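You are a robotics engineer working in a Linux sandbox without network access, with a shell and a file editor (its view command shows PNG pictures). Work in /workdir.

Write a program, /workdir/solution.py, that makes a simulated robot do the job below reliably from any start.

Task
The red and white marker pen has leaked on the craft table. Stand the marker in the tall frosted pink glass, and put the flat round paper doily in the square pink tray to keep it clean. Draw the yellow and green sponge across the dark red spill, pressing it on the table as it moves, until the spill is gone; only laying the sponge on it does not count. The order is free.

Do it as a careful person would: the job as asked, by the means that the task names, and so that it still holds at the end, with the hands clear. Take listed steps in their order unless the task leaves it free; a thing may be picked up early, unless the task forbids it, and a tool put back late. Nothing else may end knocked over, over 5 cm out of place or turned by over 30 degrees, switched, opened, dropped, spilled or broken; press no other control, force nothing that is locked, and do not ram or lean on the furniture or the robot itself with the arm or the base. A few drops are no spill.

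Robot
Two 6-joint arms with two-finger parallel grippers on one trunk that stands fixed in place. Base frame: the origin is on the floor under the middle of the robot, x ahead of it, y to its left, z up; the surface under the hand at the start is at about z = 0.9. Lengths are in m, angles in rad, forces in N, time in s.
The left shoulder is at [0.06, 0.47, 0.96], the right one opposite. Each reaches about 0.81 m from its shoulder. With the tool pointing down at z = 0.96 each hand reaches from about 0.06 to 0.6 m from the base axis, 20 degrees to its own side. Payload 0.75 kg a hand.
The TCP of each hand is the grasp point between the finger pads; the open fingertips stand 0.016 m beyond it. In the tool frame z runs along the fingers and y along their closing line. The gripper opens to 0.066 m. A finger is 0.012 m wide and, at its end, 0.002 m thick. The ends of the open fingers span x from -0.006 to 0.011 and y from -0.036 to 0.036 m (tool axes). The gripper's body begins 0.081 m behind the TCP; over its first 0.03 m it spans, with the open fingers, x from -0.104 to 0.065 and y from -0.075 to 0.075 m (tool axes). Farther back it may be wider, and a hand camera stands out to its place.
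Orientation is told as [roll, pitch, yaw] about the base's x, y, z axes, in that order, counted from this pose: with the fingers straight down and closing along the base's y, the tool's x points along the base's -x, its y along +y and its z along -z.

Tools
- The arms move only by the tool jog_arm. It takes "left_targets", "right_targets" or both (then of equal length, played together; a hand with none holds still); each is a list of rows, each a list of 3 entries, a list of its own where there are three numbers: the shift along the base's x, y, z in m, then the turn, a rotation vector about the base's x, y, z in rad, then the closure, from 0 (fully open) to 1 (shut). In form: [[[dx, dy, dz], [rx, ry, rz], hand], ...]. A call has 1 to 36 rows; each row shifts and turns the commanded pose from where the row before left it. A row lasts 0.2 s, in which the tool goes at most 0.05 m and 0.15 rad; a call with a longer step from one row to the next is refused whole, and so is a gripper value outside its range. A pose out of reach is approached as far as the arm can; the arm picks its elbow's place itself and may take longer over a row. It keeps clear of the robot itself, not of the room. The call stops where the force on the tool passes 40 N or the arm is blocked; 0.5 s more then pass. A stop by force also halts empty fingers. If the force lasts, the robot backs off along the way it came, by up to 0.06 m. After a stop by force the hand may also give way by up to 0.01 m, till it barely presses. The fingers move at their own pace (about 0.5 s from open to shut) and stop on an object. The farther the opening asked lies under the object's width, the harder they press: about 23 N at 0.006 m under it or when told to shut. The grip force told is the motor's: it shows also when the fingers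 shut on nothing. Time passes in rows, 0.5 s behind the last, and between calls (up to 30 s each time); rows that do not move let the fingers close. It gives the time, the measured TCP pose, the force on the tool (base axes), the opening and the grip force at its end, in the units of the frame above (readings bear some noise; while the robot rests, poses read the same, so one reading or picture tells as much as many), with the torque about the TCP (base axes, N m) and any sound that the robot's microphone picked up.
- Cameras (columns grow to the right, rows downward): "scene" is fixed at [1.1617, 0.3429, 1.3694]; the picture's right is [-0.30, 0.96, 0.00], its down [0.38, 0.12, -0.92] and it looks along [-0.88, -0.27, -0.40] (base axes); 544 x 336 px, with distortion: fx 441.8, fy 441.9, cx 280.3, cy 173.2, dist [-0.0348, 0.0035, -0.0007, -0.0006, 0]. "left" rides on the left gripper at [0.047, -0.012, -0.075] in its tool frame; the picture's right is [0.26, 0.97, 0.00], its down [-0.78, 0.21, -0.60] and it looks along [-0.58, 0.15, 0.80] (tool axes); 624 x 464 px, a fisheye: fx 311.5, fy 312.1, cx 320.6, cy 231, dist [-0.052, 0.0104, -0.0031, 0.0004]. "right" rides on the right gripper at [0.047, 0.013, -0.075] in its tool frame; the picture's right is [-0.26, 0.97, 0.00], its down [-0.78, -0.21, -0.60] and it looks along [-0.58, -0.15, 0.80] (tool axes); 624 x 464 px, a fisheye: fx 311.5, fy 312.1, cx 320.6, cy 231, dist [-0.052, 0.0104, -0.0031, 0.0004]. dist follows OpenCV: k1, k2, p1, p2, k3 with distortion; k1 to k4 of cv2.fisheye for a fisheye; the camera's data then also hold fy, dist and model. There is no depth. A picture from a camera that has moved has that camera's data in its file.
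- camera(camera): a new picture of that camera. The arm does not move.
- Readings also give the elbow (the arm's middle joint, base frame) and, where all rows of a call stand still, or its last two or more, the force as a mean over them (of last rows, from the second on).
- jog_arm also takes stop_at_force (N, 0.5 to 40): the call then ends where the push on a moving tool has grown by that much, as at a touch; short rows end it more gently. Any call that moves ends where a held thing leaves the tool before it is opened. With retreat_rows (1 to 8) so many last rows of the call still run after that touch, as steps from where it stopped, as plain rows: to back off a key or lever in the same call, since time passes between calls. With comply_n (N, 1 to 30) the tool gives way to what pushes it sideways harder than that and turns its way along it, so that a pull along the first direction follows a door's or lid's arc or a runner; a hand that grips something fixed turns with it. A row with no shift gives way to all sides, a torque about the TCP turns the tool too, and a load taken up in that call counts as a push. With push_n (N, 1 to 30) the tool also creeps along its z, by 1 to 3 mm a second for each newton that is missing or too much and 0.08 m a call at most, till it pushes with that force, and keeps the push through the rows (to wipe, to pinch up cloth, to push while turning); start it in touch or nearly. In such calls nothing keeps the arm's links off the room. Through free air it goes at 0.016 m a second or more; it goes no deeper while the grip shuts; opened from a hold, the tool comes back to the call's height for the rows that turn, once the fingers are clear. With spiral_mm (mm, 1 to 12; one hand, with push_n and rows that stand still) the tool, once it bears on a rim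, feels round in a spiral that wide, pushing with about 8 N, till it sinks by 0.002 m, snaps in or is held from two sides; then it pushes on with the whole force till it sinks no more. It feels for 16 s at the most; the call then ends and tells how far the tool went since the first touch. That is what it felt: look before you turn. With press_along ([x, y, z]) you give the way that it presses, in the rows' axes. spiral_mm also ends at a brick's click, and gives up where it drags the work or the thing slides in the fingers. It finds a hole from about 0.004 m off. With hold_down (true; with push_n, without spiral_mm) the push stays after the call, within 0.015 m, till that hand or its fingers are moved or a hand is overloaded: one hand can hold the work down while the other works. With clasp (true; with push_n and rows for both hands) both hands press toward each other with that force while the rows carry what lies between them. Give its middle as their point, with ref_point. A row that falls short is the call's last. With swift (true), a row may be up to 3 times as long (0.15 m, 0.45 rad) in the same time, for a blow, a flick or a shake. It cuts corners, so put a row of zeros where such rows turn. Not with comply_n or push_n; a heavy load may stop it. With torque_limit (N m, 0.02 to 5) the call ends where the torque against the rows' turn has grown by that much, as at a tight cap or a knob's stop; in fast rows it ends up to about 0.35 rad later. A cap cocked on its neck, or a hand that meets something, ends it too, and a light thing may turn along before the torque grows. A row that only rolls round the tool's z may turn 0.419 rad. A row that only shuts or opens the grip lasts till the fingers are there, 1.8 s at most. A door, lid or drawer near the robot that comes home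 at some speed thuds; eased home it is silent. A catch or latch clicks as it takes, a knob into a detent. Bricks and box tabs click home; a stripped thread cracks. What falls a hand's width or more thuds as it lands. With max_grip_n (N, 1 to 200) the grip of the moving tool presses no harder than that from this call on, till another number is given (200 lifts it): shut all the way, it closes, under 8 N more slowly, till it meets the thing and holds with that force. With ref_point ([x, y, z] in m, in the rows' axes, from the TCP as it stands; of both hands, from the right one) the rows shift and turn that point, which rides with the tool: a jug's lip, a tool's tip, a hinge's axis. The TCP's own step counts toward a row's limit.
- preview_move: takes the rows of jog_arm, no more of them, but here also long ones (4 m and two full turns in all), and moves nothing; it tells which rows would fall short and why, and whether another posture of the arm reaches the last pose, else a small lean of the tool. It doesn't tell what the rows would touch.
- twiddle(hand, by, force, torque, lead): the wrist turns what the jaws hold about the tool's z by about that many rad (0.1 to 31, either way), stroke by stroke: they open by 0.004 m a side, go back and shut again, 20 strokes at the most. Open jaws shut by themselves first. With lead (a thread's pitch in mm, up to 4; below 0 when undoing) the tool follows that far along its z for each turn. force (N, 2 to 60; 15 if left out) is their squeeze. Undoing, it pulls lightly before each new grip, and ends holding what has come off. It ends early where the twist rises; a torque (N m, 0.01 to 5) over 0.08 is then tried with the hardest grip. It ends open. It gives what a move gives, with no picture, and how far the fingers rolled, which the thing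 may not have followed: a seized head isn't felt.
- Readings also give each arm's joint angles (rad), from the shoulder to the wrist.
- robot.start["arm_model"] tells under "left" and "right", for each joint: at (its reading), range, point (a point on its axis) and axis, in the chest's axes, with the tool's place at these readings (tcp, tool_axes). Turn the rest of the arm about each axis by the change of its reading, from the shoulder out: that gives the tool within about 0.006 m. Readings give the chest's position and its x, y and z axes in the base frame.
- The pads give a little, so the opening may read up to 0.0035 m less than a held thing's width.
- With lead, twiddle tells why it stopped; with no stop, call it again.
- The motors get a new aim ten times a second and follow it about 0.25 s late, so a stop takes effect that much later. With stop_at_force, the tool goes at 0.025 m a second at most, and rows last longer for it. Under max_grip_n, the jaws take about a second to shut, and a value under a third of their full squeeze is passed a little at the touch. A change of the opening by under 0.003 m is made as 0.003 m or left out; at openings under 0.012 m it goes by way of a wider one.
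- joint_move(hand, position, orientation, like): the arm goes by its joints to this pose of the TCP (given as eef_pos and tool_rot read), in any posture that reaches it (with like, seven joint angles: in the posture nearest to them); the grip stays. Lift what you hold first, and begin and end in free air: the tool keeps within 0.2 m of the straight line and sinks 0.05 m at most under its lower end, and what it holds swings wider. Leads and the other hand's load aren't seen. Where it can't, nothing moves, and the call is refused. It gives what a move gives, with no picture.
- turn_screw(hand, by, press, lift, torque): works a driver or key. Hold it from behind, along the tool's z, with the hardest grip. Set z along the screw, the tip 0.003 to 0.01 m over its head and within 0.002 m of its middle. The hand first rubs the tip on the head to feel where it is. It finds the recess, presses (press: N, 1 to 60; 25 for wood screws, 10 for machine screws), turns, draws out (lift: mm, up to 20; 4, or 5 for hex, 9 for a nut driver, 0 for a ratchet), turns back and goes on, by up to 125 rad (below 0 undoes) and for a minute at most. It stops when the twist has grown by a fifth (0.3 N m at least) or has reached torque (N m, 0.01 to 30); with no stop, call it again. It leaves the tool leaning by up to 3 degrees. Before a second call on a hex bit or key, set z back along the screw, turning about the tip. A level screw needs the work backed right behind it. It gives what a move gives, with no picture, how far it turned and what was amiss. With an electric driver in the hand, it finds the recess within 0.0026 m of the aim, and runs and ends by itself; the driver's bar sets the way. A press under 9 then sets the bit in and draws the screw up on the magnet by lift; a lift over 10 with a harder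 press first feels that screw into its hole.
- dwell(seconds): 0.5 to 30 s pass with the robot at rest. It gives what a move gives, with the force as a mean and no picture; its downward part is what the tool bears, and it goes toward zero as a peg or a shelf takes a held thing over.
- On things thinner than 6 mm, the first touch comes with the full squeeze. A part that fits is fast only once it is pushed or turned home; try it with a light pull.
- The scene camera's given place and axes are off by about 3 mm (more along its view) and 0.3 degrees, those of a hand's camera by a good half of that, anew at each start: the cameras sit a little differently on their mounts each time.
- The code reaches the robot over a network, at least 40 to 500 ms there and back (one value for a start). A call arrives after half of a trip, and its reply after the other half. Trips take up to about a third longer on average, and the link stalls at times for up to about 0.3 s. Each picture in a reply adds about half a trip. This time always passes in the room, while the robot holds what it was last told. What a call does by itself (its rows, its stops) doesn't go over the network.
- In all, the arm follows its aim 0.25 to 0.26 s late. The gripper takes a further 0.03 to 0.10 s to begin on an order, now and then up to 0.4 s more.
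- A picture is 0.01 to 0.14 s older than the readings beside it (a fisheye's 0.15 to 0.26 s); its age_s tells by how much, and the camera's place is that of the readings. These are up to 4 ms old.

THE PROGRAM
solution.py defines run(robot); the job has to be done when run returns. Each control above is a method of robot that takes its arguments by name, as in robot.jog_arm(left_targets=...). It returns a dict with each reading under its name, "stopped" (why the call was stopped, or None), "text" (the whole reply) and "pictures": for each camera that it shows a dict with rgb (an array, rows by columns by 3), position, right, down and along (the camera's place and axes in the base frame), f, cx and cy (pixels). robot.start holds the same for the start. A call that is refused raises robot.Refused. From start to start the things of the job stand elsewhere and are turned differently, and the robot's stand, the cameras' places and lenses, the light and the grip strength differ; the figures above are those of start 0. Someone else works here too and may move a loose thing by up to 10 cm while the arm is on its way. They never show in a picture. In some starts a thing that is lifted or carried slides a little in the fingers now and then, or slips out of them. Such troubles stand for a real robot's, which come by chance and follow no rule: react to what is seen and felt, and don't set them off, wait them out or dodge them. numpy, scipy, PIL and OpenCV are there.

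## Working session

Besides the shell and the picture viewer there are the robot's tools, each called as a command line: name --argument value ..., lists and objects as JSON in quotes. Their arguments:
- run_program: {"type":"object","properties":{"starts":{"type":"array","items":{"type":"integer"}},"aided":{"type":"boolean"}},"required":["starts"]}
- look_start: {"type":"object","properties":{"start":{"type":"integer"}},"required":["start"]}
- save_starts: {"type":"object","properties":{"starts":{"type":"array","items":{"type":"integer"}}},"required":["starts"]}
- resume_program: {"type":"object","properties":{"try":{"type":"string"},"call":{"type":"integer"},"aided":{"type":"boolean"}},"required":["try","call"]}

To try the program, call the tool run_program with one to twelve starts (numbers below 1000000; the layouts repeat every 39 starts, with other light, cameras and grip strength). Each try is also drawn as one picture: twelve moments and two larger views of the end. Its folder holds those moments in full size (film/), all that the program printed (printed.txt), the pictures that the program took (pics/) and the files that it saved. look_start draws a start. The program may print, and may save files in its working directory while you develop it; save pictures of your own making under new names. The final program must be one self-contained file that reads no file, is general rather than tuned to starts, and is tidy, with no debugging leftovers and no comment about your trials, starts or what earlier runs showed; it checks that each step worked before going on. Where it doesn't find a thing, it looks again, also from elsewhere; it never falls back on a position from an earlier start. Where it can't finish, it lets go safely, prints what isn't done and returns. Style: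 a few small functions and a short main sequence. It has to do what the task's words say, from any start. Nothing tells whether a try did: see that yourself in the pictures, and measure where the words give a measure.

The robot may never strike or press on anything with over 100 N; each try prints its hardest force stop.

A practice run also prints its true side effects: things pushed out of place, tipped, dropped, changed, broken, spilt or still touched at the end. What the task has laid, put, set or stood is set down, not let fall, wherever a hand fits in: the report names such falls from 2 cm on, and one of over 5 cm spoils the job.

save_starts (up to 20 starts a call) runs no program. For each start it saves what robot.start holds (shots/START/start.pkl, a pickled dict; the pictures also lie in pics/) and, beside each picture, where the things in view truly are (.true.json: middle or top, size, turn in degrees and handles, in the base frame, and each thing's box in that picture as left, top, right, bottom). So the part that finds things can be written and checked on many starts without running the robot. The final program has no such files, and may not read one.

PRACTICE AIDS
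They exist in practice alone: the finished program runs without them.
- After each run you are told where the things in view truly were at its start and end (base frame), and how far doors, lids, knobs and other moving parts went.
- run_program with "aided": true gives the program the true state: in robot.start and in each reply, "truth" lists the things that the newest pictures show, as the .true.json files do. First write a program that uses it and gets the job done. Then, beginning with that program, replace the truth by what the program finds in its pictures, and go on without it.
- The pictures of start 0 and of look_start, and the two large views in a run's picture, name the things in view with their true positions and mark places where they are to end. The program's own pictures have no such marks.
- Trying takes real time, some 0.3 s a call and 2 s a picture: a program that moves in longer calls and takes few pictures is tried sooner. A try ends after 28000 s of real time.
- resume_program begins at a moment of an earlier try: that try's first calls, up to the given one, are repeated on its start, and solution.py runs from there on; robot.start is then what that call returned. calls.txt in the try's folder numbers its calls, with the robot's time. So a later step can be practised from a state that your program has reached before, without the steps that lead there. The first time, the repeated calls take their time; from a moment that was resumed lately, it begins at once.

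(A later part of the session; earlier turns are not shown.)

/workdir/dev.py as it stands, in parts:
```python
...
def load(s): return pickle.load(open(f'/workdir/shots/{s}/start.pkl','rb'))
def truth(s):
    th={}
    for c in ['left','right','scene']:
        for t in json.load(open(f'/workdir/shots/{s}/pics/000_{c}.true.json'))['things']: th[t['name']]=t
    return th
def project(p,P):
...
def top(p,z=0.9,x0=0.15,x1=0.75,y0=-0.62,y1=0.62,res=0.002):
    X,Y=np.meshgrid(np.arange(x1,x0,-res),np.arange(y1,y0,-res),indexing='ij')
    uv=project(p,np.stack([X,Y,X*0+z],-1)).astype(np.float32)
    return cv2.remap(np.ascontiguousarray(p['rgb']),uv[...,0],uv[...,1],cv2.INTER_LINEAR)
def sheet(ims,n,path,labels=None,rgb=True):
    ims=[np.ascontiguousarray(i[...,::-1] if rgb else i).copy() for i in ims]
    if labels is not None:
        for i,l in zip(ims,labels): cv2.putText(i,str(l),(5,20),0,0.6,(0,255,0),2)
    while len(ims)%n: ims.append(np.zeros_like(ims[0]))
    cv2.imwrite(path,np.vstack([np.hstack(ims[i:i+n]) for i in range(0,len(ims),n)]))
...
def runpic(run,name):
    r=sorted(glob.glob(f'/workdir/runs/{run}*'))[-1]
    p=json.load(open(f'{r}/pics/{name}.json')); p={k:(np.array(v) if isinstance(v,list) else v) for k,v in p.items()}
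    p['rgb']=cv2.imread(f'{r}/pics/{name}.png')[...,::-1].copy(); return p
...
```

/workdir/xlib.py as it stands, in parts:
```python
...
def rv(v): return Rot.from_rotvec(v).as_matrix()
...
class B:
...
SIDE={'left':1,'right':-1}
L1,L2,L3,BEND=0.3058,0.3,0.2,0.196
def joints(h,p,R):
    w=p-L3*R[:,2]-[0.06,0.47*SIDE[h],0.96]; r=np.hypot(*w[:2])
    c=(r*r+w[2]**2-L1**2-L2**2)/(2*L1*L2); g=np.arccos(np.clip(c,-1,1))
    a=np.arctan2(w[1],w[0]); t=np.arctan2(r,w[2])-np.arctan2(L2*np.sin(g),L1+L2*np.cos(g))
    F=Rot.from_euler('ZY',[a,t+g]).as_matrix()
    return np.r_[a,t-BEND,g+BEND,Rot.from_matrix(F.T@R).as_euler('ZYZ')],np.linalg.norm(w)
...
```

```bash
cd /workdir; ls; cat xlib.py; cat dev.py; cat x1.py
```

```text
dev.py
fitbox.py
kin.py
ov.py
pics
pv.py
runs
shots
solution.py
start0
tilt.py
x1.py
xlib.py
import numpy as np, cv2, time
from scipy.spatial.transform import Rotation as Rot
np.set_printoptions(precision=4,suppress=True,linewidth=200)
R0=np.diag([-1.,1,-1])
def rv(v): return Rot.from_rotvec(v).as_matrix()
def frame(yaw,lean=0.):
    return rv([0,0,yaw])@rv([0,-lean,0])@R0
class B:
    def __init__(s,robot):
        s.r=robot; s.last=robot.start; s.g={h:float(np.clip(1-robot.start[h+'_grip_width']/0.066,0,1)) for h in('left','right')}; s.th={}
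        for h in s.g:
            if s.g[h]<0.03: s.g[h]=0.
            if robot.start[h+'_finger_force']>1: s.g[h]=1.
        s.note(robot.start)
    def note(s,r):
        for t in r.get('truth',[]) or []: s.th[t['name']]=t
        if 'left_eef_pos' in r: s.last=r
        return r
    def pose(s,h): return np.array(s.last[h+'_eef_pos']),Rot.from_euler('xyz',s.last[h+'_tool_rot']).as_matrix()@R0
    def show(s,h,tag=''):
        l=s.last; print(f"{tag:10s} t={l['time_s']:.1f}",l[h+'_eef_pos'],l[h+'_tool_rot'],'F',l[h+'_contact_force'],'w',l[h+'_grip_width'],l[h+'_finger_force'],l['stopped'] or '')
    def jog(s,h,rows,tag='',**k):
        rows=[[list(map(float,a)),list(map(float,b)),float(c)] for a,b,c in rows]
        r=s.note(s.r.jog_arm(**{h+'_targets':rows},**k)); s.g[h]=rows[-1][2]; s.show(h,tag); return r
    def shift(s,h,d,w=(0,0,0),step=0.04,turn=0.13,hold=0,tag='shift',**k):
        n=int(max(1,np.ceil(np.linalg.norm(d)/step),np.ceil(np.linalg.norm(w)/turn)))
        rows=[[np.array(d)/n,np.array(w)/n,s.g[h]]]*n+[[[0,0,0],[0,0,0],s.g[h]]]*hold
        while rows:
            r=s.jog(h,rows[:36],tag,**k); rows=rows[36:]
            if r['stopped']: break
        return r
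    def to(s,h,p,R=None,tag='to',**k):
        p0,R1=s.pose(h); R=R1 if R is None else R
        return s.shift(h,np.array(p)-p0,Rot.from_matrix(R@R1.T).as_rotvec(),tag=tag,**k)
    def grip(s,h,c,n=3,**k): return s.jog(h,[[[0,0,0],[0,0,0],c]]*n,'grip',**k)
    def cam(s,c): return s.note(s.r.camera(camera=c))['pictures'][c]
SIDE={'left':1,'right':-1}
L1,L2,L3,BEND=0.3058,0.3,0.2,0.196
def joints(h,p,R):
    w=p-L3*R[:,2]-[0.06,0.47*SIDE[h],0.96]; r=np.hypot(*w[:2])
    c=(r*r+w[2]**2-L1**2-L2**2)/(2*L1*L2); g=np.arccos(np.clip(c,-1,1))
    a=np.arctan2(w[1],w[0]); t=np.arctan2(r,w[2])-np.arctan2(L2*np.sin(g),L1+L2*np.cos(g))
    F=Rot.from_euler('ZY',[a,t+g]).as_matrix()
    return np.r_[a,t-BEND,g+BEND,Rot.from_matrix(F.T@R).as_euler('ZYZ')],np.linalg.norm(w)
def attitude(q): return (Rot.from_euler('ZY',[q[0],q[1]+q[2]])*Rot.from_euler('ZYZ',q[3:])).as_matrix()
def ok(h,p,R):
    q,d=joints(h,p,R); return min((0.595-d)*10,3.05-q[2],2.15-q[4],q[4]-0.15,2.9-abs(q[5]),2.9-abs(q[3]),1.2-q[1])
def swing(b,h,p,R,hold=0,speed=1.,**k):
    p0,R1=b.pose(h); q0,q1=joints(h,p0,R1)[0],joints(h,p,R)[0]
    fine=[attitude(q0+(q1-q0)*s) for s in np.linspace(0,1,11)]
    ang=max(Rot.from_matrix(B@A.T).magnitude() for A,B in zip(fine,fine[1:]))*10
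    n=int(max(1,np.ceil(max(np.linalg.norm(p-p0)/0.04,ang/0.13)/speed)))
    Rs=[attitude(q0+(q1-q0)*s) for s in np.linspace(0,1,n+1)]
    rows=[[(p-p0)/n,Rot.from_matrix(B@A.T).as_rotvec(),b.g[h]] for A,B in zip(Rs,Rs[1:])]+[[[0,0,0],[0,0,0],b.g[h]]]*hold
    while rows:
        r=b.jog(h,rows[:36],'swing',**k); rows=rows[36:]
        if r['stopped']: break
def unit(a): return np.array([np.cos(a),np.sin(a),0])
UP=np.array([0,0,1.])
import json,pickle,numpy as np,cv2
def load(s): return pickle.load(open(f'/workdir/shots/{s}/start.pkl','rb'))
def truth(s):
    th={}
    for c in ['left','right','scene']:
        for t in json.load(open(f'/workdir/shots/{s}/pics/000_{c}.true.json'))['things']: th[t['name']]=t
    return th
def project(p,P):
    P=np.asarray(P,float); R=np.array([p['right'],p['down'],p['along']]); q=(P-p['position'])@R.T
    k=p['dist']
    if p['model']=='fisheye':
        r=np.hypot(q[...,0],q[...,1])+1e-12; t=np.arctan2(r,q[...,2]); td=t*(1+k[0]*t**2+k[1]*t**4+k[2]*t**6+k[3]*t**8)
        x=q[...,0]/r*td;y=q[...,1]/r*td
    else:
        z=np.maximum(q[...,2],1e-3);a=q[...,0]/z;b=q[...,1]/z;r2=np.minimum(a*a+b*b,2);g=1+k[0]*r2+k[1]*r2**2+k[4]*r2**3
        x=a*g+2*k[2]*a*b+k[3]*(r2+2*a*a);y=b*g+k[2]*(r2+2*b*b)+2*k[3]*a*b
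    return np.stack([p['f']*x+p['cx'],p['fy']*y+p['cy']],-1)
def top(p,z=0.9,x0=0.15,x1=0.75,y0=-0.62,y1=0.62,res=0.002):
    X,Y=np.meshgrid(np.arange(x1,x0,-res),np.arange(y1,y0,-res),indexing='ij')
    uv=project(p,np.stack([X,Y,X*0+z],-1)).astype(np.float32)
    return cv2.remap(np.ascontiguousarray(p['rgb']),uv[...,0],uv[...,1],cv2.INTER_LINEAR)
def sheet(ims,n,path,labels=None,rgb=True):
    ims=[np.ascontiguousarray(i[...,::-1] if rgb else i).copy() for i in ims]
    if labels is not None:
        for i,l in zip(ims,labels): cv2.putText(i,str(l),(5,20),0,0.6,(0,255,0),2)
    while len(ims)%n: ims.append(np.zeros_like(ims[0]))
    cv2.imwrite(path,np.vstack([np.hstack(ims[i:i+n]) for i in range(0,len(ims),n)]))
import glob
from scipy.spatial.transform import Rotation as Rot
from scipy.optimize import least_squares
np.set_printoptions(precision=4,suppress=True,linewidth=200)
def runpic(run,name):
    r=sorted(glob.glob(f'/workdir/runs/{run}*'))[-1]
    p=json.load(open(f'{r}/pics/{name}.json')); p={k:(np.array(v) if isinstance(v,list) else v) for k,v in p.items()}
    p['rgb']=cv2.imread(f'{r}/pics/{name}.png')[...,::-1].copy(); return p
def rays(p,uv):
    K=np.array([[p['f'],0,p['cx']],[0,p['fy'],p['cy']],[0,0,1]]); uv=np.asarray(uv,float).reshape(-1,1,2)
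    n=(cv2.fisheye.undistortPoints(uv,K,np.array(p['dist'])) if p['model']=='fisheye' else cv2.undistortPoints(uv,K,np.array(p['dist']))).reshape(-1,2)
    d=np.c_[n,np.ones(len(n))]@np.array([p['right'],p['down'],p['along']]); return d/np.linalg.norm(d,axis=1)[:,None]
def hit(p,uv,z=0.9):
    d=rays(p,uv); return p['position']+d*((z-p['position'][2])/d[:,2])[:,None]
def run(robot):
    b=B(robot); rng=np.random.default_rng(1)
    b.to('left',[0.28,0.45,1.18]); b.to('right',[0.28,-0.42,1.2])
    for h in ('right','left'):
        s=SIDE[h]; n=0
        while n<18:
            p=np.array([rng.uniform(0.25,0.5),s*rng.uniform(-0.05,0.42),rng.uniform(1.1,1.2)])
            if s*p[1]<0.15: p[2]-=0.08
            rad=np.arctan2(p[1]-0.47*s,p[0]-0.06)
            if n<12: R=frame(rad+rng.uniform(-1.6,1.6),rng.uniform(-0.5,0.4))
            elif h=='right': R=frame(rad+rng.choice([-1,1])*rng.uniform(1.8,2.8),-1.2); p[2]=1.2
            else: R=frame(rng.uniform(-0.4,0),rng.uniform(0.8,1.3))@rv([0,0,np.pi/2]); p[0]-=0.08
            if ok(h,p,R)<0.15: continue
            swing(b,h,p,R,hold=3); b.cam(h); n+=1
        swing(b,h,np.array([0.28,0.45*s,1.2]),frame(0))
```

```bash
cd /workdir; ls runs; ls runs/011_start0 runs/011_start0/pics | head -100; cat runs/011_start0/pics/005_right.json; cat runs/011_start0/printed.txt | head -30; cat pv.py; python3 -c "
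from dev import *
s=load(0); print(s.keys()); print(s['arm_model']['right']); print(truth(0))"
```

```text
003_start1
004_start1
005_start1
006_start1
007_start1
008_start20
008_start21
008_start31
009_start0
009_start22
010_start0
011_start0
011_start1
011_start12
011_start22
runs/011_start0:
calls.txt
film
film.png
pics
printed.txt
solution.py

runs/011_start0/pics:
000_left.json
000_left.png
000_right.json
000_right.png
000_scene.json
000_scene.png
005_right.json
005_right.png
008_right.json
008_right.png
010_right.json
010_right.png
013_right.json
013_right.png
016_right.json
016_right.png
018_right.json
018_right.png
021_right.json
021_right.png
024_right.json
024_right.png
026_right.json
026_right.png
029_right.json
029_right.png
031_right.json
031_right.png
034_right.json
034_right.png
037_right.json
037_right.png
041_right.json
041_right.png
044_right.json
044_right.png
046_right.json
046_right.png
050_right.json
050_right.png
054_right.json
054_right.png
058_left.json
058_left.png
061_left.json
061_left.png
063_left.json
063_left.png
066_left.json
066_left.png
068_left.json
068_left.png
071_left.json
071_left.png
073_left.json
073_left.png
075_left.json
075_left.png
078_left.json
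078_left.png
081_left.json
081_left.png
083_left.json
083_left.png
086_left.json
086_left.png
088_left.json
088_left.png
090_left.json
090_left.png
093_left.json
093_left.png
095_left.json
095_left.png
097_left.json
097_left.png
100_left.json
100_left.png
{"position": [0.3643, -0.4346, 1.2037], "right": [-0.9844, 0.1736, -0.0291], "down": [0.1437, 0.8881, 0.4366], "along": [0.1016, 0.4256, -0.8992], "f": 311.5, "cx": 320.6, "cy": 231.0, "fy": 312.1, "dist": [-0.052, 0.0104, -0.0031, 0.0004], "model": "fisheye", "age_s": 0.164}to         t=1.5 [0.2849, 0.4503, 1.1767] [0.002, 0.023, 0.004] F [1.4, 1.2, -8.3] w 0.0659 0.0 
to         t=3.5 [0.283, -0.4163, 1.1987] [-0.003, 0.025, 0.002] F [-0.2, 0.8, -9.6] w 0.0659 0.0 
swing      t=7.7 [0.3733, -0.4012, 1.1199] [0.019, 0.188, 1.654] F [-6.0, -2.4, -2.7] w 0.0659 0.1 
swing      t=13.0 [0.4323, -0.2045, 1.1247] [-0.035, -0.365, -0.447] F [-14.4, -16.0, -12.9] w 0.0659 0.1 
swing      t=15.7 [0.4139, -0.3482, 1.1542] [-0.008, -0.241, -0.443] F [15.2, 8.1, 12.5] w 0.0659 0.1 
swing      t=18.6 [0.3744, -0.1937, 1.1802] [0.009, -0.253, -0.405] F [-12.8, -16.7, -19.0] w 0.0659 0.2 
swing      t=24.5 [0.3224, -0.0513, 1.0873] [0.023, -0.37, 1.974] F [2.8, 2.9, 8.4] w 0.0659 0.0 
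swing      t=27.7 [0.2594, -0.2604, 1.1888] [0.017, -0.295, 1.857] F [9.6, 8.2, 10.9] w 0.0659 0.0 
swing      t=32.5 [0.2606, -0.3398, 1.1201] [-0.023, 0.215, 0.182] F [4.8, 3.3, 6.1] w 0.0659 0.1 
swing      t=37.7 [0.3337, -0.2105, 1.1158] [0.019, 0.274, 2.339] F [-10.0, -12.4, -9.6] w 0.0659 0.0 
swing      t=41.0 [0.2802, -0.1261, 1.0622] [-0.007, 0.108, 1.532] F [-8.4, -15.6, -8.6] w 0.0659 0.0 
swing      t=43.9 [0.3351, -0.2155, 1.187] [0.025, -0.201, 1.613] F [-2.1, -0.1, -10.7] w 0.0659 0.2 
swing      t=48.8 [0.2665, -0.1804, 1.1284] [-0.054, 0.03, -0.213] F [8.6, 9.8, 10.6] w 0.0659 0.1 
swing      t=52.5 [0.3469, -0.4082, 1.1642] [0.035, 0.033, 0.827] F [-5.8, 0.3, -9.3] w 0.0659 0.1 
swing      t=59.3 [0.3266, -0.1313, 1.1945] [0.0, 1.162, -2.587] F [2.7, 13.5, 7.7] w 0.0659 0.1 
swing      t=67.8 [0.4123, -0.1261, 1.2052] [0.768, 0.269, -0.265] F [-9.0, -3.8, -5.2] w 0.0659 0.0 
swing      t=71.4 [0.4378, -0.1233, 1.2074] [-0.009, 1.208, -1.438] F [3.1, 2.1, 7.4] w 0.0659 0.0 
swing      t=74.3 [0.3505, -0.1856, 1.1927] [-0.03, 1.194, -2.018] F [13.3, 3.3, 7.0] w 0.0659 0.0 
swing      t=77.1 [0.3161, -0.3033, 1.2056] [-0.016, 1.216, -1.459] F [-11.4, 3.9, -8.9] w 0.0659 0.1 
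swing      t=85.6 [0.4509, -0.2372, 1.1911] [-0.519, 0.773, 2.12] F [11.6, 13.6, 9.2] w 0.0659 0.1 
swing      t=88.0 [0.4684, -0.2278, 1.1913] [0.104, 1.178, 3.056] F [9.5, 13.5, 6.1] w 0.0659 0.1 
swing      t=96.5 [0.3621, -0.3027, 1.2044] [0.5, 0.752, -0.871] F [14.4, 0.3, 9.5] w 0.0659 0.0 
swing      t=99.1 [0.3428, -0.3141, 1.2075] [-0.129, 1.213, -1.763] F [12.8, -1.1, 7.2] w 0.0659 0.1 
swing      t=104.0 [0.2818, -0.4492, 1.204] [0.017, 0.026, 0.011] F [11.7, -0.3, 10.1] w 0.0659 0.0 
swing      t=108.6 [0.3201, 0.3199, 1.1288] [-0.005, -0.377, -1.877] F [0.4, 0.8, 6.6] w 0.0659 0.1 
swing      t=110.8 [0.2962, 0.2657, 1.1519] [-0.012, -0.354, -1.806] F [-9.5, 7.8, -9.6] w 0.0659 0.0 
swing      t=115.5 [0.2907, 0.1898, 1.1146] [0.019, 0.253, -0.195] F [-11.1, 13.0, -11.1] w 0.0659 0.1 
swing      t=119.1 [0.3661, 0.3965, 1.1854] [0.03, -0.085, 0.711] F [0.9, -1.6, -7.1] w 0.0659 0.0 
swing      t=124.3 [0.4577, 0.3945, 1.1117] [-0.042, 0.152, -1.4] F [-18.9, 4.3, -12.1] w 0.0659 0.1 
swing      t=127.6 [0.2782, 0.2281, 1.118] [-0.012, 0.258, -1.604] F [9.6, -11.8, 5.0] w 0.0659 0.1 
import sys,glob,cv2,numpy as np,os
from dev import sheet
# pv.py run cam [ncols] [scale] [slice]
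run=sorted(glob.glob(f'/workdir/runs/{sys.argv[1]}*'))[-1]; cam=sys.argv[2]
n=int(sys.argv[3]) if len(sys.argv)>3 else 3; sc=float(sys.argv[4]) if len(sys.argv)>4 else 0.75
fs=sorted(f for f in glob.glob(f'{run}/pics/*.png') if any(f.endswith('_'+c+'.png') for c in cam.split(',')))
if len(sys.argv)>5: fs=eval(f'fs[{sys.argv[5]}]')
ims=[cv2.imread(f) for f in fs]; H=max(i.shape[0] for i in ims); W=max(i.shape[1] for i in ims)
ims=[cv2.resize(cv2.copyMakeBorder(i,0,H-i.shape[0],0,W-i.shape[1],0),None,fx=sc,fy=sc,interpolation=cv2.INTER_AREA if sc<1 else cv2.INTER_CUBIC) for i in ims]
sheet(ims,n,'/workdir/pics/v.png',[os.path.basename(f)[:-4] for f in fs],rgb=False); print(run,len(fs))
dict_keys(['stopped', 'text', 'time_s', 'left_eef_pos', 'left_tool_rot', 'left_contact_force', 'left_torque', 'left_grip_width', 'left_finger_force', 'left_joint angles', 'left_elbow', 'right_eef_pos', 'right_tool_rot', 'right_contact_force', 'right_torque', 'right_grip_width', 'right_finger_force', 'right_joint angles', 'right_elbow', 'chest position', 'chest axes', 'pictures', 'arm_model'])
{'at': [0.68277, 0.03351, 0.0, 1.41249, -0.0007, 1.70693, 0.68033], 'range': [[-3.05433, 3.05433], [-1.81514, 1.22173], [0.0, 0.0], [0.03491, 3.10669], [-3.05433, 3.05433], [-1.8326, 2.19911], [-3.05433, 3.05433]], 'point': [[0.06, -0.47, -0.048], [0.06, -0.47, 0.0], [0.06, -0.47, 0.0], [0.114, -0.4261, 0.2978], [0.2679, -0.3009, 0.3227], [0.3449, -0.2383, 0.3352], [0.344, -0.2391, 0.2304]], 'axis': [[0.0, 0.0, 1.0], [-0.6309, 0.7758, 0.0], [0.0, 0.0, 0.0], [-0.6309, 0.7758, 0.0], [0.7698, 0.626, 0.1244], [-0.6309, 0.7759, -0.0006], [-0.0084, -0.0077, -0.9999]], 'slides': [False, False, False, False, False, False, False], 'tcp': [0.3433, -0.2398, 0.1354], 'tool_axes': [[-1.0, -0.0015, 0.0076], [-0.0016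, 1.0, -0.0077], [-0.0076, -0.0077, -0.9999]]}
{'marker pen': {'name': 'marker pen', 'centre': [0.539, -0.223, 0.909], 'size': [0.135, 0.02, 0.018], 'yaw': -1.0, 'tilt': 0, 'foot_top_z': [0.9, 0.918], 'box': [69, 215, 122, 256]}, 'pink tumbler': {'name': 'pink tumbler', 'top': [0.32, -0.364, 0.909], 'size': [0.03, 0.03], 'yaw': -69.0}, 'flat paper doily': {'name': 'flat paper doily', 'centre': [0.43, 0.049, 0.9], 'corners': [[0.38, -0.02, 0.9], [0.499, 0.0, 0.9], [0.479, 0.118, 0.9], [0.36, 0.098, 0.9]], 'top_z': 0.9, 'own_corners': [[0.479, 0.118, 0.9], [0.36, 0.098, 0.9], [0.38, -0.02, 0.9], [0.499, 0.0, 0.9]], 'lies_open': 1.0, 'box': [203, 213, 273, 254]}, 'doily tray': {'name': 'doily tray', 'centre': [0.484, 0.179, 0.911], 'size': [0.2, 0.2, 0.022], 'yaw': 76.0, 'tilt': 0, 'foot_top_z': [0.9, 0.922], 'box': [227, 214, 367, 299]}, 'sponge': {'name': 'sponge', 'centre': [0.337, -0.153, 0.916], 'corners': [[0.324, -0.205, 0.903], [0.39, -0.145, 0.917], [0.35, -0.101, 0.903], [0.284, -0.161, 0.903]], 'top_z': 0.932, 'box': [159, 178, 196, 210]}, 'frosted glass': {'name': 'frosted glass', 'centre': [0.32, -0.364, 0.958], 'size': [0.052, 0.051, 0.115], 'yaw': -69.0, 'tilt': 0, 'foot_top_z': [0.9, 1.015], 'box': [88, 138, 116, 189]}, 'hanging ribbon': {'name': 'hanging ribbon', 'centre': [0.632, -0.457, 0.921], 'corners': [[0.683, -0.523, 0.976], [0.713, -0.5, 0.977], [0.554, -0.362, 0.9], [0.546, -0.488, 0.9]], 'top_z': 0.993, 'own_corners': [[0.531, -0.392, 0.9], [0.554, -0.362, 0.9], [0.582, -0.497, 0.9], [0.546, -0.488, 0.9]], 'lies_open': 0.54, 'box': [-5, 221, 36, 242]}}
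```

```bash
cd /workdir; python3 pv.py 011_start0 right 5 0.55; cp pics/v.png pics/v1.png; python3 pv.py 011_start0 left 5 0.55
```

```text
/workdir/runs/011_start0 19
/workdir/runs/011_start0 19
```

View /workdir/pics/v1.png

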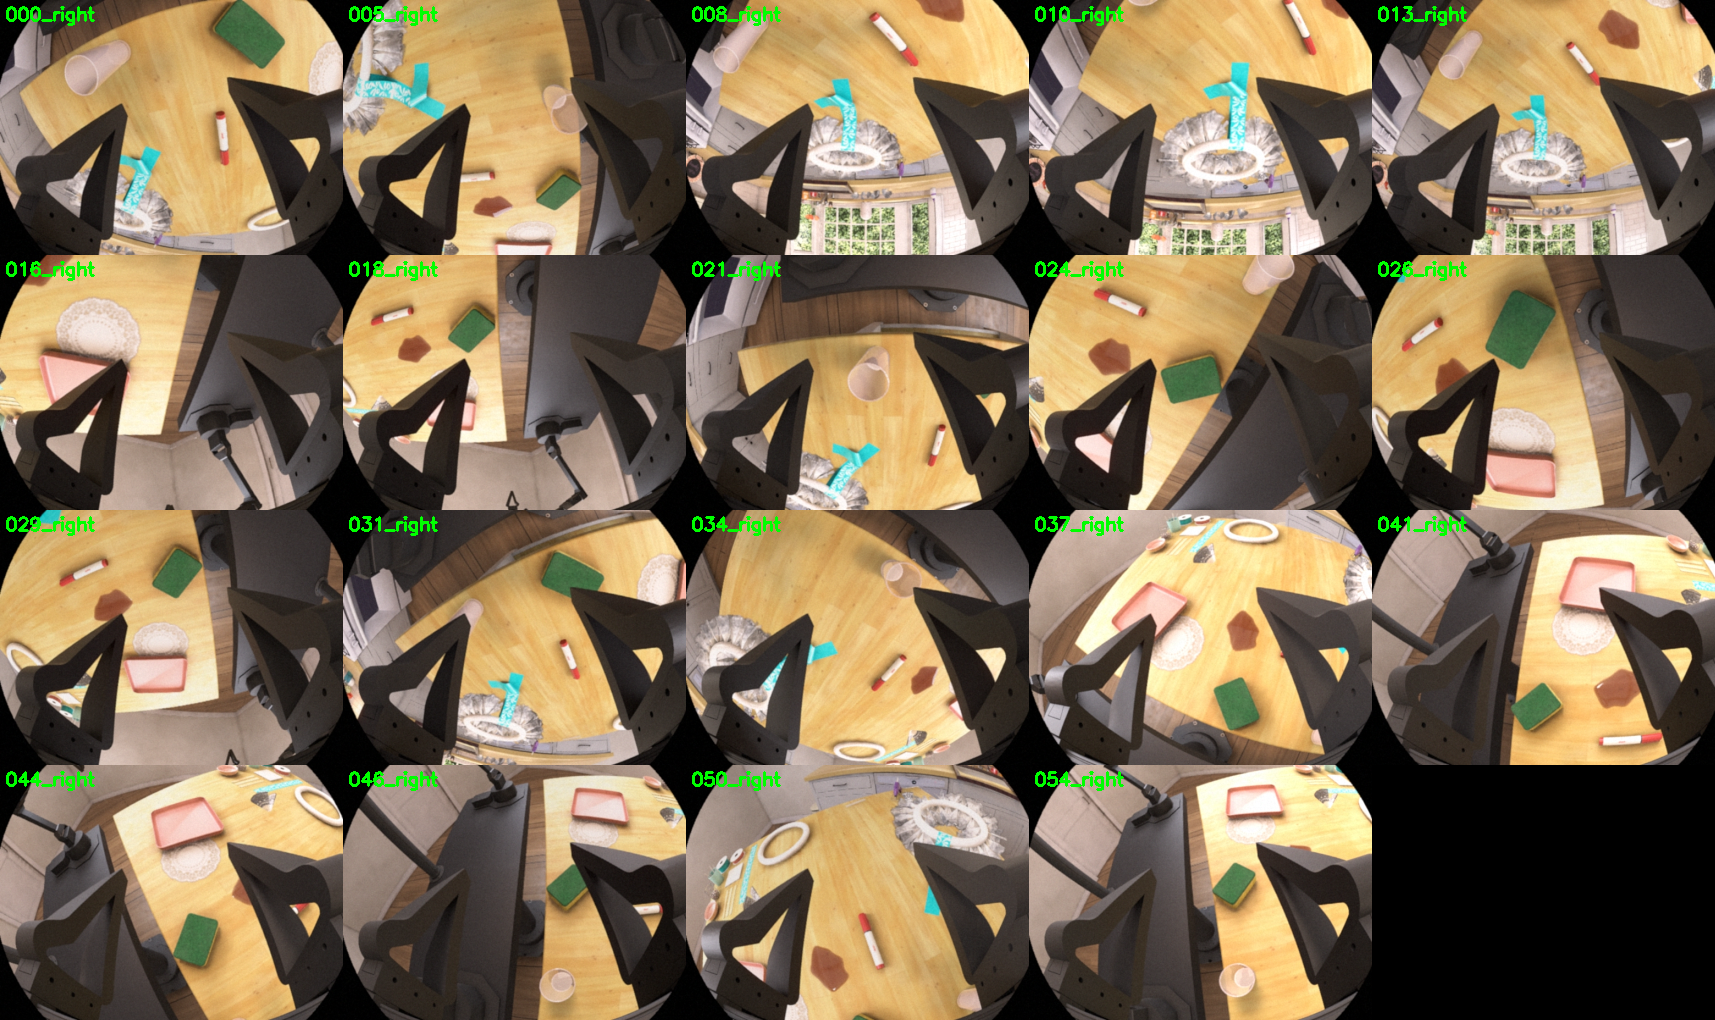

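```bash
cd /workdir; cat > ba.py <<'EOF'
import sys
from dev import *
from xlib import joints,SIDE,L1,L2,L3,BEND,rv
import os
CAM={'left':(np.array([0.047,-0.012,-0.075]),np.array([[0.26,0.97,0],[-0.78,0.21,-0.60],[-0.58,0.15,0.80]])),
     'right':(np.array([0.047,0.013,-0.075]),np.array([[-0.26,0.97,0],[-0.78,-0.21,-0.60],[-0.58,-0.15,0.80]]))}
def mount(s,h):
    st=load(s); p=st['pictures'][h]; R=Rot.from_euler('xyz',st[h+'_tool_rot']).as_matrix()@np.diag([-1.,1,-1])
    C=np.array([p['right'],p['down'],p['along']]).T
    return R.T@(np.array(p['position'])-st[h+'_eef_pos']),R.T@C
def fk(h,q):
    a,t,g=q[0],q[1]+BEND,q[2]-BEND
    Z=rv([0,0,a]); F=Z@rv([0,t+g,0]); R=F@Rot.from_euler('ZYZ',q[3:]).as_matrix()
    w=np.array([0.06,0.47*SIDE[h],0.96])+L1*(Z@rv([0,t,0]))[:,2]+L2*F[:,2]
    return w+L3*R[:,2],R
def pics(run,s,h):
    r=f'/workdir/runs/{run}_start{s}'; out=[]; mp,mR=mount(s,h)
    for f in sorted(glob.glob(f'{r}/pics/*_{h}.png')):
        p=runpic(f'{run}_start{s}@'[:-1],os.path.basename(f)[:-4]) if False else None
        d=json.load(open(f[:-4]+'.json')); p={k:(np.array(v) if isinstance(v,list) else v) for k,v in d.items()}; p['rgb']=cv2.imread(f)[...,::-1].copy()
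        C=np.array([p['right'],p['down'],p['along']]).T; R=Rot.from_matrix(C@mR.T).as_matrix(); P=p['position']-R@mp
        p['q']=joints(h,P,R)[0]; p['P']=P; p['R']=R; p['name']=os.path.basename(f)[:3]; out.append(p)
    return out
if __name__=='__main__':
    for s in (0,1,12,22):
        for h in('left','right'): print(s,h,mount(s,h)[0],Rot.from_matrix(mount(s,h)[1]).as_rotvec())
    ps=pics('011',0,'right')
    for p in ps: print(p['name'],p['q'],fk('right',p['q'])[0]-p['P'])
    sheet([top(p,res=0.003) for p in ps],4,'pics/v.png',[p['name'] for p in ps])
EOF
python3 ba.py
```

```text
0 left [ 0.0477 -0.0134 -0.075 ] [-0.5437 -0.4185  1.2646]
0 right [ 0.0477  0.0122 -0.0759] [-0.4461 -0.5819  1.7597]
1 left [ 0.0464 -0.0134 -0.0748] [-0.5454 -0.4176  1.2658]
1 right [ 0.0471  0.0119 -0.0758] [-0.45   -0.5803  1.7612]
12 left [ 0.0463 -0.0137 -0.0749] [-0.5445 -0.4191  1.2651]
12 right [ 0.0474  0.0117 -0.0759] [-0.4484 -0.5807  1.7604]
22 left [ 0.0482 -0.0125 -0.075 ] [-0.5441 -0.4198  1.2657]
22 right [ 0.0476  0.0129 -0.0761] [-0.448  -0.5851  1.7607]
000 [ 0.6831  0.033   1.4122 -0.001   1.7062  0.681 ] [-0. -0.  0.]
005 [ 0.3272 -0.0802  1.4741 -0.1814  1.8097 -1.3632] [-0. -0. -0.]
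008 [ 0.7712  0.3007  0.9891 -0.3605  1.7425  1.1423] [ 0. -0.  0.]
010 [ 0.4311 -0.0106  1.283  -0.1926  1.7168  0.8314] [0. 0. 0.]
013 [ 0.8325  0.2488  0.844  -0.2543  1.9444  1.1293] [0. 0. 0.]
016 [ 0.8774  0.3765  1.0043  0.3408  1.6051 -1.0618] [ 0. -0.  0.]
018 [ 0.6167 -0.2275  1.4064  0.3     1.8699 -1.1402] [ 0. -0.  0.]
021 [ 0.533  -0.2472  1.6507  0.0559  1.9471  0.3633] [-0. -0.  0.]
024 [ 0.9012  0.099   1.285  -0.2744  1.8074 -1.4933] [-0.  0.  0.]
026 [ 1.0331  0.2326  1.2602 -0.058   1.7394 -0.5085] [ 0.  0. -0.]
029 [ 0.6527  0.078   1.0491  0.1918  1.9123 -0.8894] [-0.  0. -0.]
031 [0.9483 0.0563 1.2721 0.0049 1.8736 1.1612] [0. 0. 0.]
034 [ 0.2072 -0.1328  1.3679  0.0121  1.9544 -0.6157] [ 0.  0. -0.]
037 [ 1.1424 -0.3086  1.8443 -0.872   0.7259 -2.1542] [0. 0. 0.]
041 [0.3805 0.2762 1.1396 1.1686 1.4083 1.8071] [0. 0. 0.]
044 [ 0.4868 -0.3814  1.9321  0.9813  0.765   2.046 ] [ 0. -0.  0.]
046 [-0.0691 -0.2593  1.7975  1.2148  1.7662  1.5388] [0. 0. 0.]
050 [ 0.8869 -0.003   1.5489 -1.1211  1.1355 -1.8397] [-0.  0.  0.]
054 [-0.115  -0.2794  1.8102  1.216   1.642   1.6358] [-0.  0. -0.]
```

View /workdir/pics/v.png

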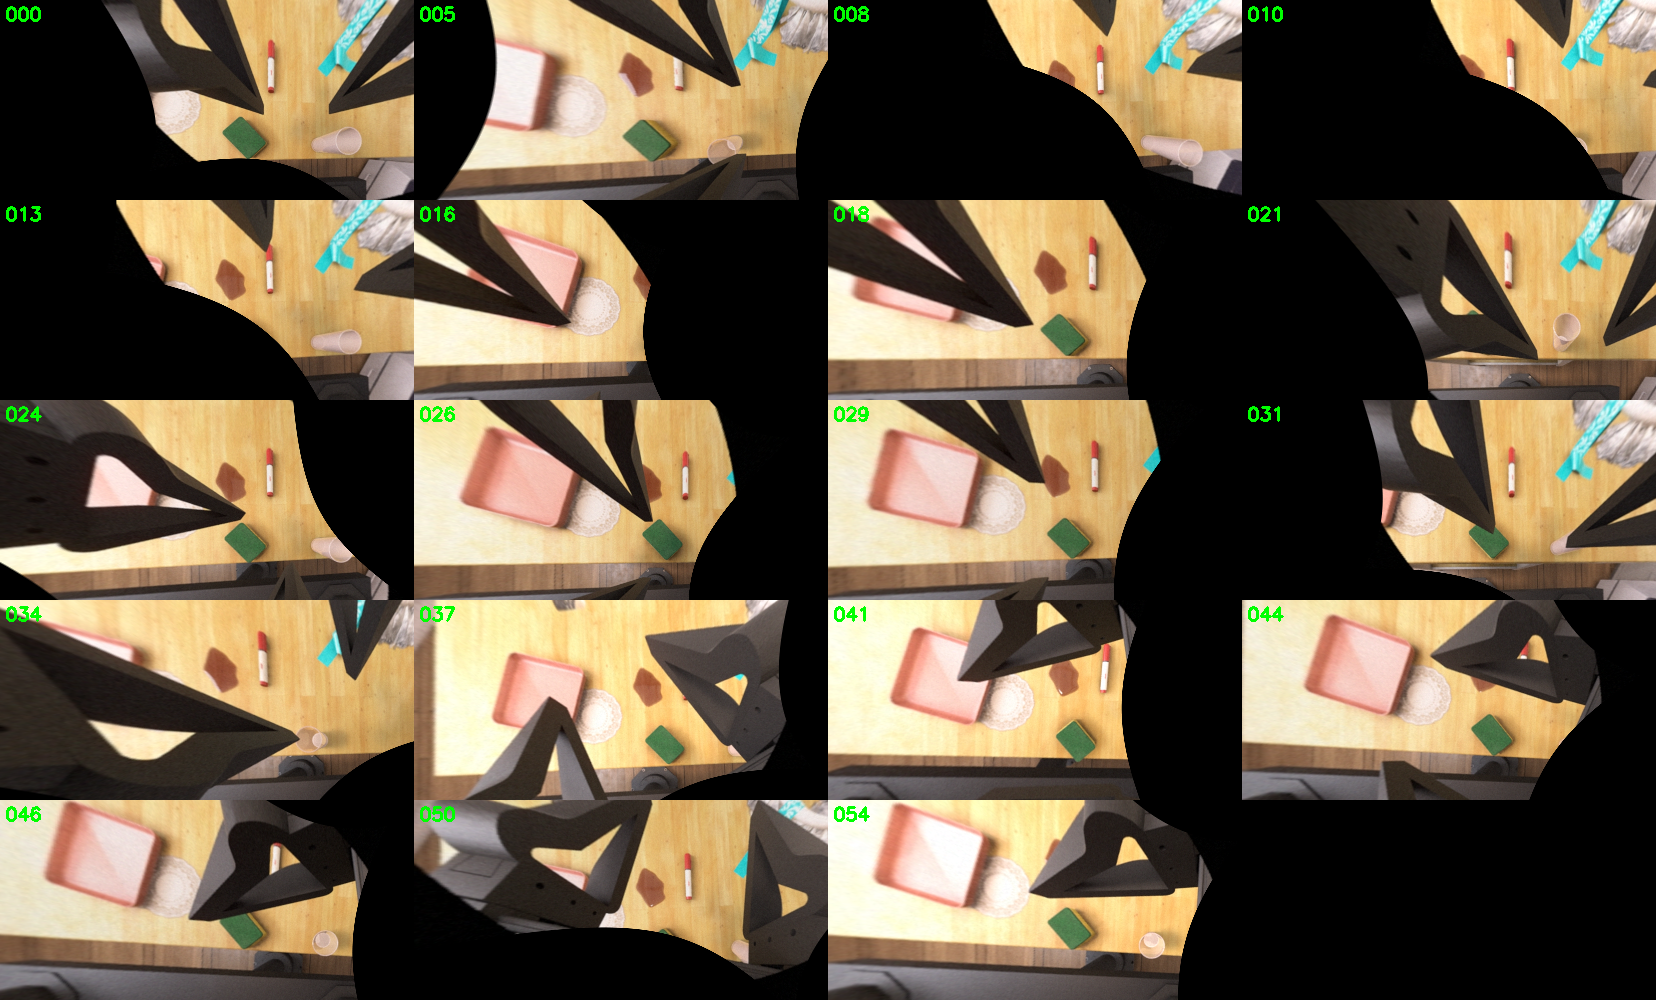

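```bash
cd /workdir; cat > ba2.py <<'EOF'
import sys,pickle
from ba import *
from scipy.sparse import lil_matrix
RES=0.0012; X0,X1,Y0,Y1=0.2,0.9,-0.75,0.75
sift=cv2.SIFT_create(0,3,0.008,12,1.6)
def feats(p):
    X,Y=np.meshgrid(np.arange(X1,X0,-RES),np.arange(Y1,Y0,-RES),indexing='ij'); P=np.stack([X,Y,X*0+0.9],-1)
    uv=project(p,P).astype(np.float32); im=cv2.remap(p['rgb'],uv[...,0],uv[...,1],cv2.INTER_CUBIC)
    d=P-p['position']; dist=np.linalg.norm(d,axis=-1); foot=dist**2/(p['position'][2]-0.9)/p['f']
    m=(im.max(-1)>75)&(foot<0.0035)&(d@p['along']>0.45*dist)
    m=cv2.erode(m.astype(np.uint8),np.ones((17,17),np.uint8))
    g=cv2.cvtColor(im,cv2.COLOR_RGB2GRAY)
    k=sift.detect(g,m); seen=set(); kk=[]
    for a in k:
        if a.pt in seen or a.size>25: continue
        seen.add(a.pt); a.angle=0; kk.append(a)
    if not kk: return np.zeros((0,2)),np.zeros((0,128),np.float32),np.zeros((0,2))
    kk,de=sift.compute(g,kk); pt=np.array([a.pt for a in kk]); xy=np.c_[X1-pt[:,1]*RES,Y1-pt[:,0]*RES]
    return xy,de,project(p,np.c_[xy,np.full(len(xy),0.9)])
def match(A,B):
    if len(A[0])<5 or len(B[0])<5: return np.zeros((0,2),int)
    D=np.sqrt(np.maximum((A[1]**2).sum(1)[:,None]+(B[1]**2).sum(1)-2*A[1]@B[1].T,0))
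    from scipy.spatial.distance import cdist
    D[cdist(A[0],B[0])>0.09]=1e4
    j=D.argmin(1); s=np.partition(D,1,1); i=np.arange(len(j)); g=(s[:,0]<0.82*s[:,1])&(D.argmin(0)[j]==i)&(s[:,0]<330)
    m=np.c_[i[g],j[g]]
    if len(m)<8: return m[:0]
    H,inl=cv2.findHomography(A[0][m[:,0]],B[0][m[:,1]],cv2.RANSAC,0.002)
    return m[inl[:,0]>0] if inl is not None and inl.sum()>=8 else m[:0]
if __name__=='__main__':
  for s in (0,1,12,22):
    ps=pics('011',s,'right'); pl=pics('011',s,'left'); sc=runpic(f'011_start{s}','000_scene') if s!=1 else None
    d=json.load(open(f'runs/011_start{s}/pics/000_scene.json')); sc={k:(np.array(v) if isinstance(v,list) else v) for k,v in d.items()}; sc['rgb']=cv2.imread(f'runs/011_start{s}/pics/000_scene.png')[...,::-1].copy()
    for p in ps: p['h']='right'
    for p in pl: p['h']='left'
    al=ps+pl; F=[feats(p) for p in al]; M={}
    for i in range(len(al)):
        for j in range(i):
            m=match(F[i],F[j])
            if len(m): M[i,j]=(F[i][2][m[:,0]],F[j][2][m[:,1]])
    print(s,[len(f[0]) for f in F]); print([sum(len(v[0]) for k,v in M.items() if i in k) for i in range(len(al))],len(M))
    pickle.dump((al,M,sc),open(f'ba_{s}.pkl','wb'))
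EOF
time python3 ba2.py
```

```text
0 [1994, 2178, 2122, 2208, 2499, 1129, 1580, 1881, 1645, 1581, 2174, 1952, 2309, 1953, 1536, 1778, 1158, 2284, 1239, 1400, 557, 794, 1348, 2055, 1517, 1210, 888, 733, 1226, 1466, 1464, 1246, 494, 502, 364, 292, 486, 240]
[1317, 437, 554, 431, 758, 2265, 372, 417, 555, 1676, 1530, 1710, 439, 1749, 1882, 1752, 634, 613, 762, 660, 1066, 1785, 632, 803, 1882, 2356, 2054, 1402, 742, 621, 2651, 774, 1130, 1148, 417, 554, 896, 38] 440
1 [1572, 2065, 1780, 1931, 2205, 1247, 1409, 1697, 1272, 1344, 1863, 1545, 2048, 1815, 1637, 1640, 1061, 1963, 1365, 824, 528, 705, 869, 922, 1115, 737, 779, 556, 750, 846, 988, 872, 511, 428, 226, 133, 394, 124]
[1906, 1403, 916, 753, 1572, 3925, 1957, 946, 818, 3005, 3894, 3179, 754, 4366, 4086, 3979, 1826, 1226, 2512, 1444, 1776, 2907, 1459, 229, 1863, 1840, 3869, 1151, 1747, 203, 4268, 917, 2748, 1330, 390, 205, 2124, 43] 506
12 [947, 1479, 1304, 1882, 1979, 917, 1268, 1620, 1248, 1147, 1170, 1447, 1479, 1535, 879, 1410, 997, 1575, 809, 657, 359, 629, 742, 881, 819, 665, 777, 362, 630, 889, 945, 782, 398, 367, 177, 158, 396, 175]
[349, 599, 773, 667, 1569, 2459, 1461, 725, 957, 1834, 1411, 1680, 660, 2661, 843, 2408, 695, 824, 432, 791, 1421, 2644, 1146, 484, 1816, 1696, 3282, 953, 1257, 403, 3357, 1147, 1975, 817, 387, 49, 1841, 403] 488
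22 [729, 1221, 775, 1047, 991, 653, 643, 894, 642, 608, 843, 954, 919, 921, 836, 866, 597, 897, 695, 943, 628, 911, 1148, 1547, 1506, 1247, 1042, 766, 1099, 1396, 1444, 1292, 631, 413, 338, 238, 497, 285]
[884, 1276, 926, 855, 2090, 3540, 1788, 1140, 1196, 902, 3295, 2592, 1007, 3726, 3916, 3813, 1410, 1213, 2113, 681, 1269, 2652, 1045, 372, 2245, 2084, 3567, 1267, 1265, 287, 3834, 1125, 2431, 1031, 447, 276, 1817, 283] 527
real	1m18.608s
user	1m56.381s
sys	0m2.970s
```

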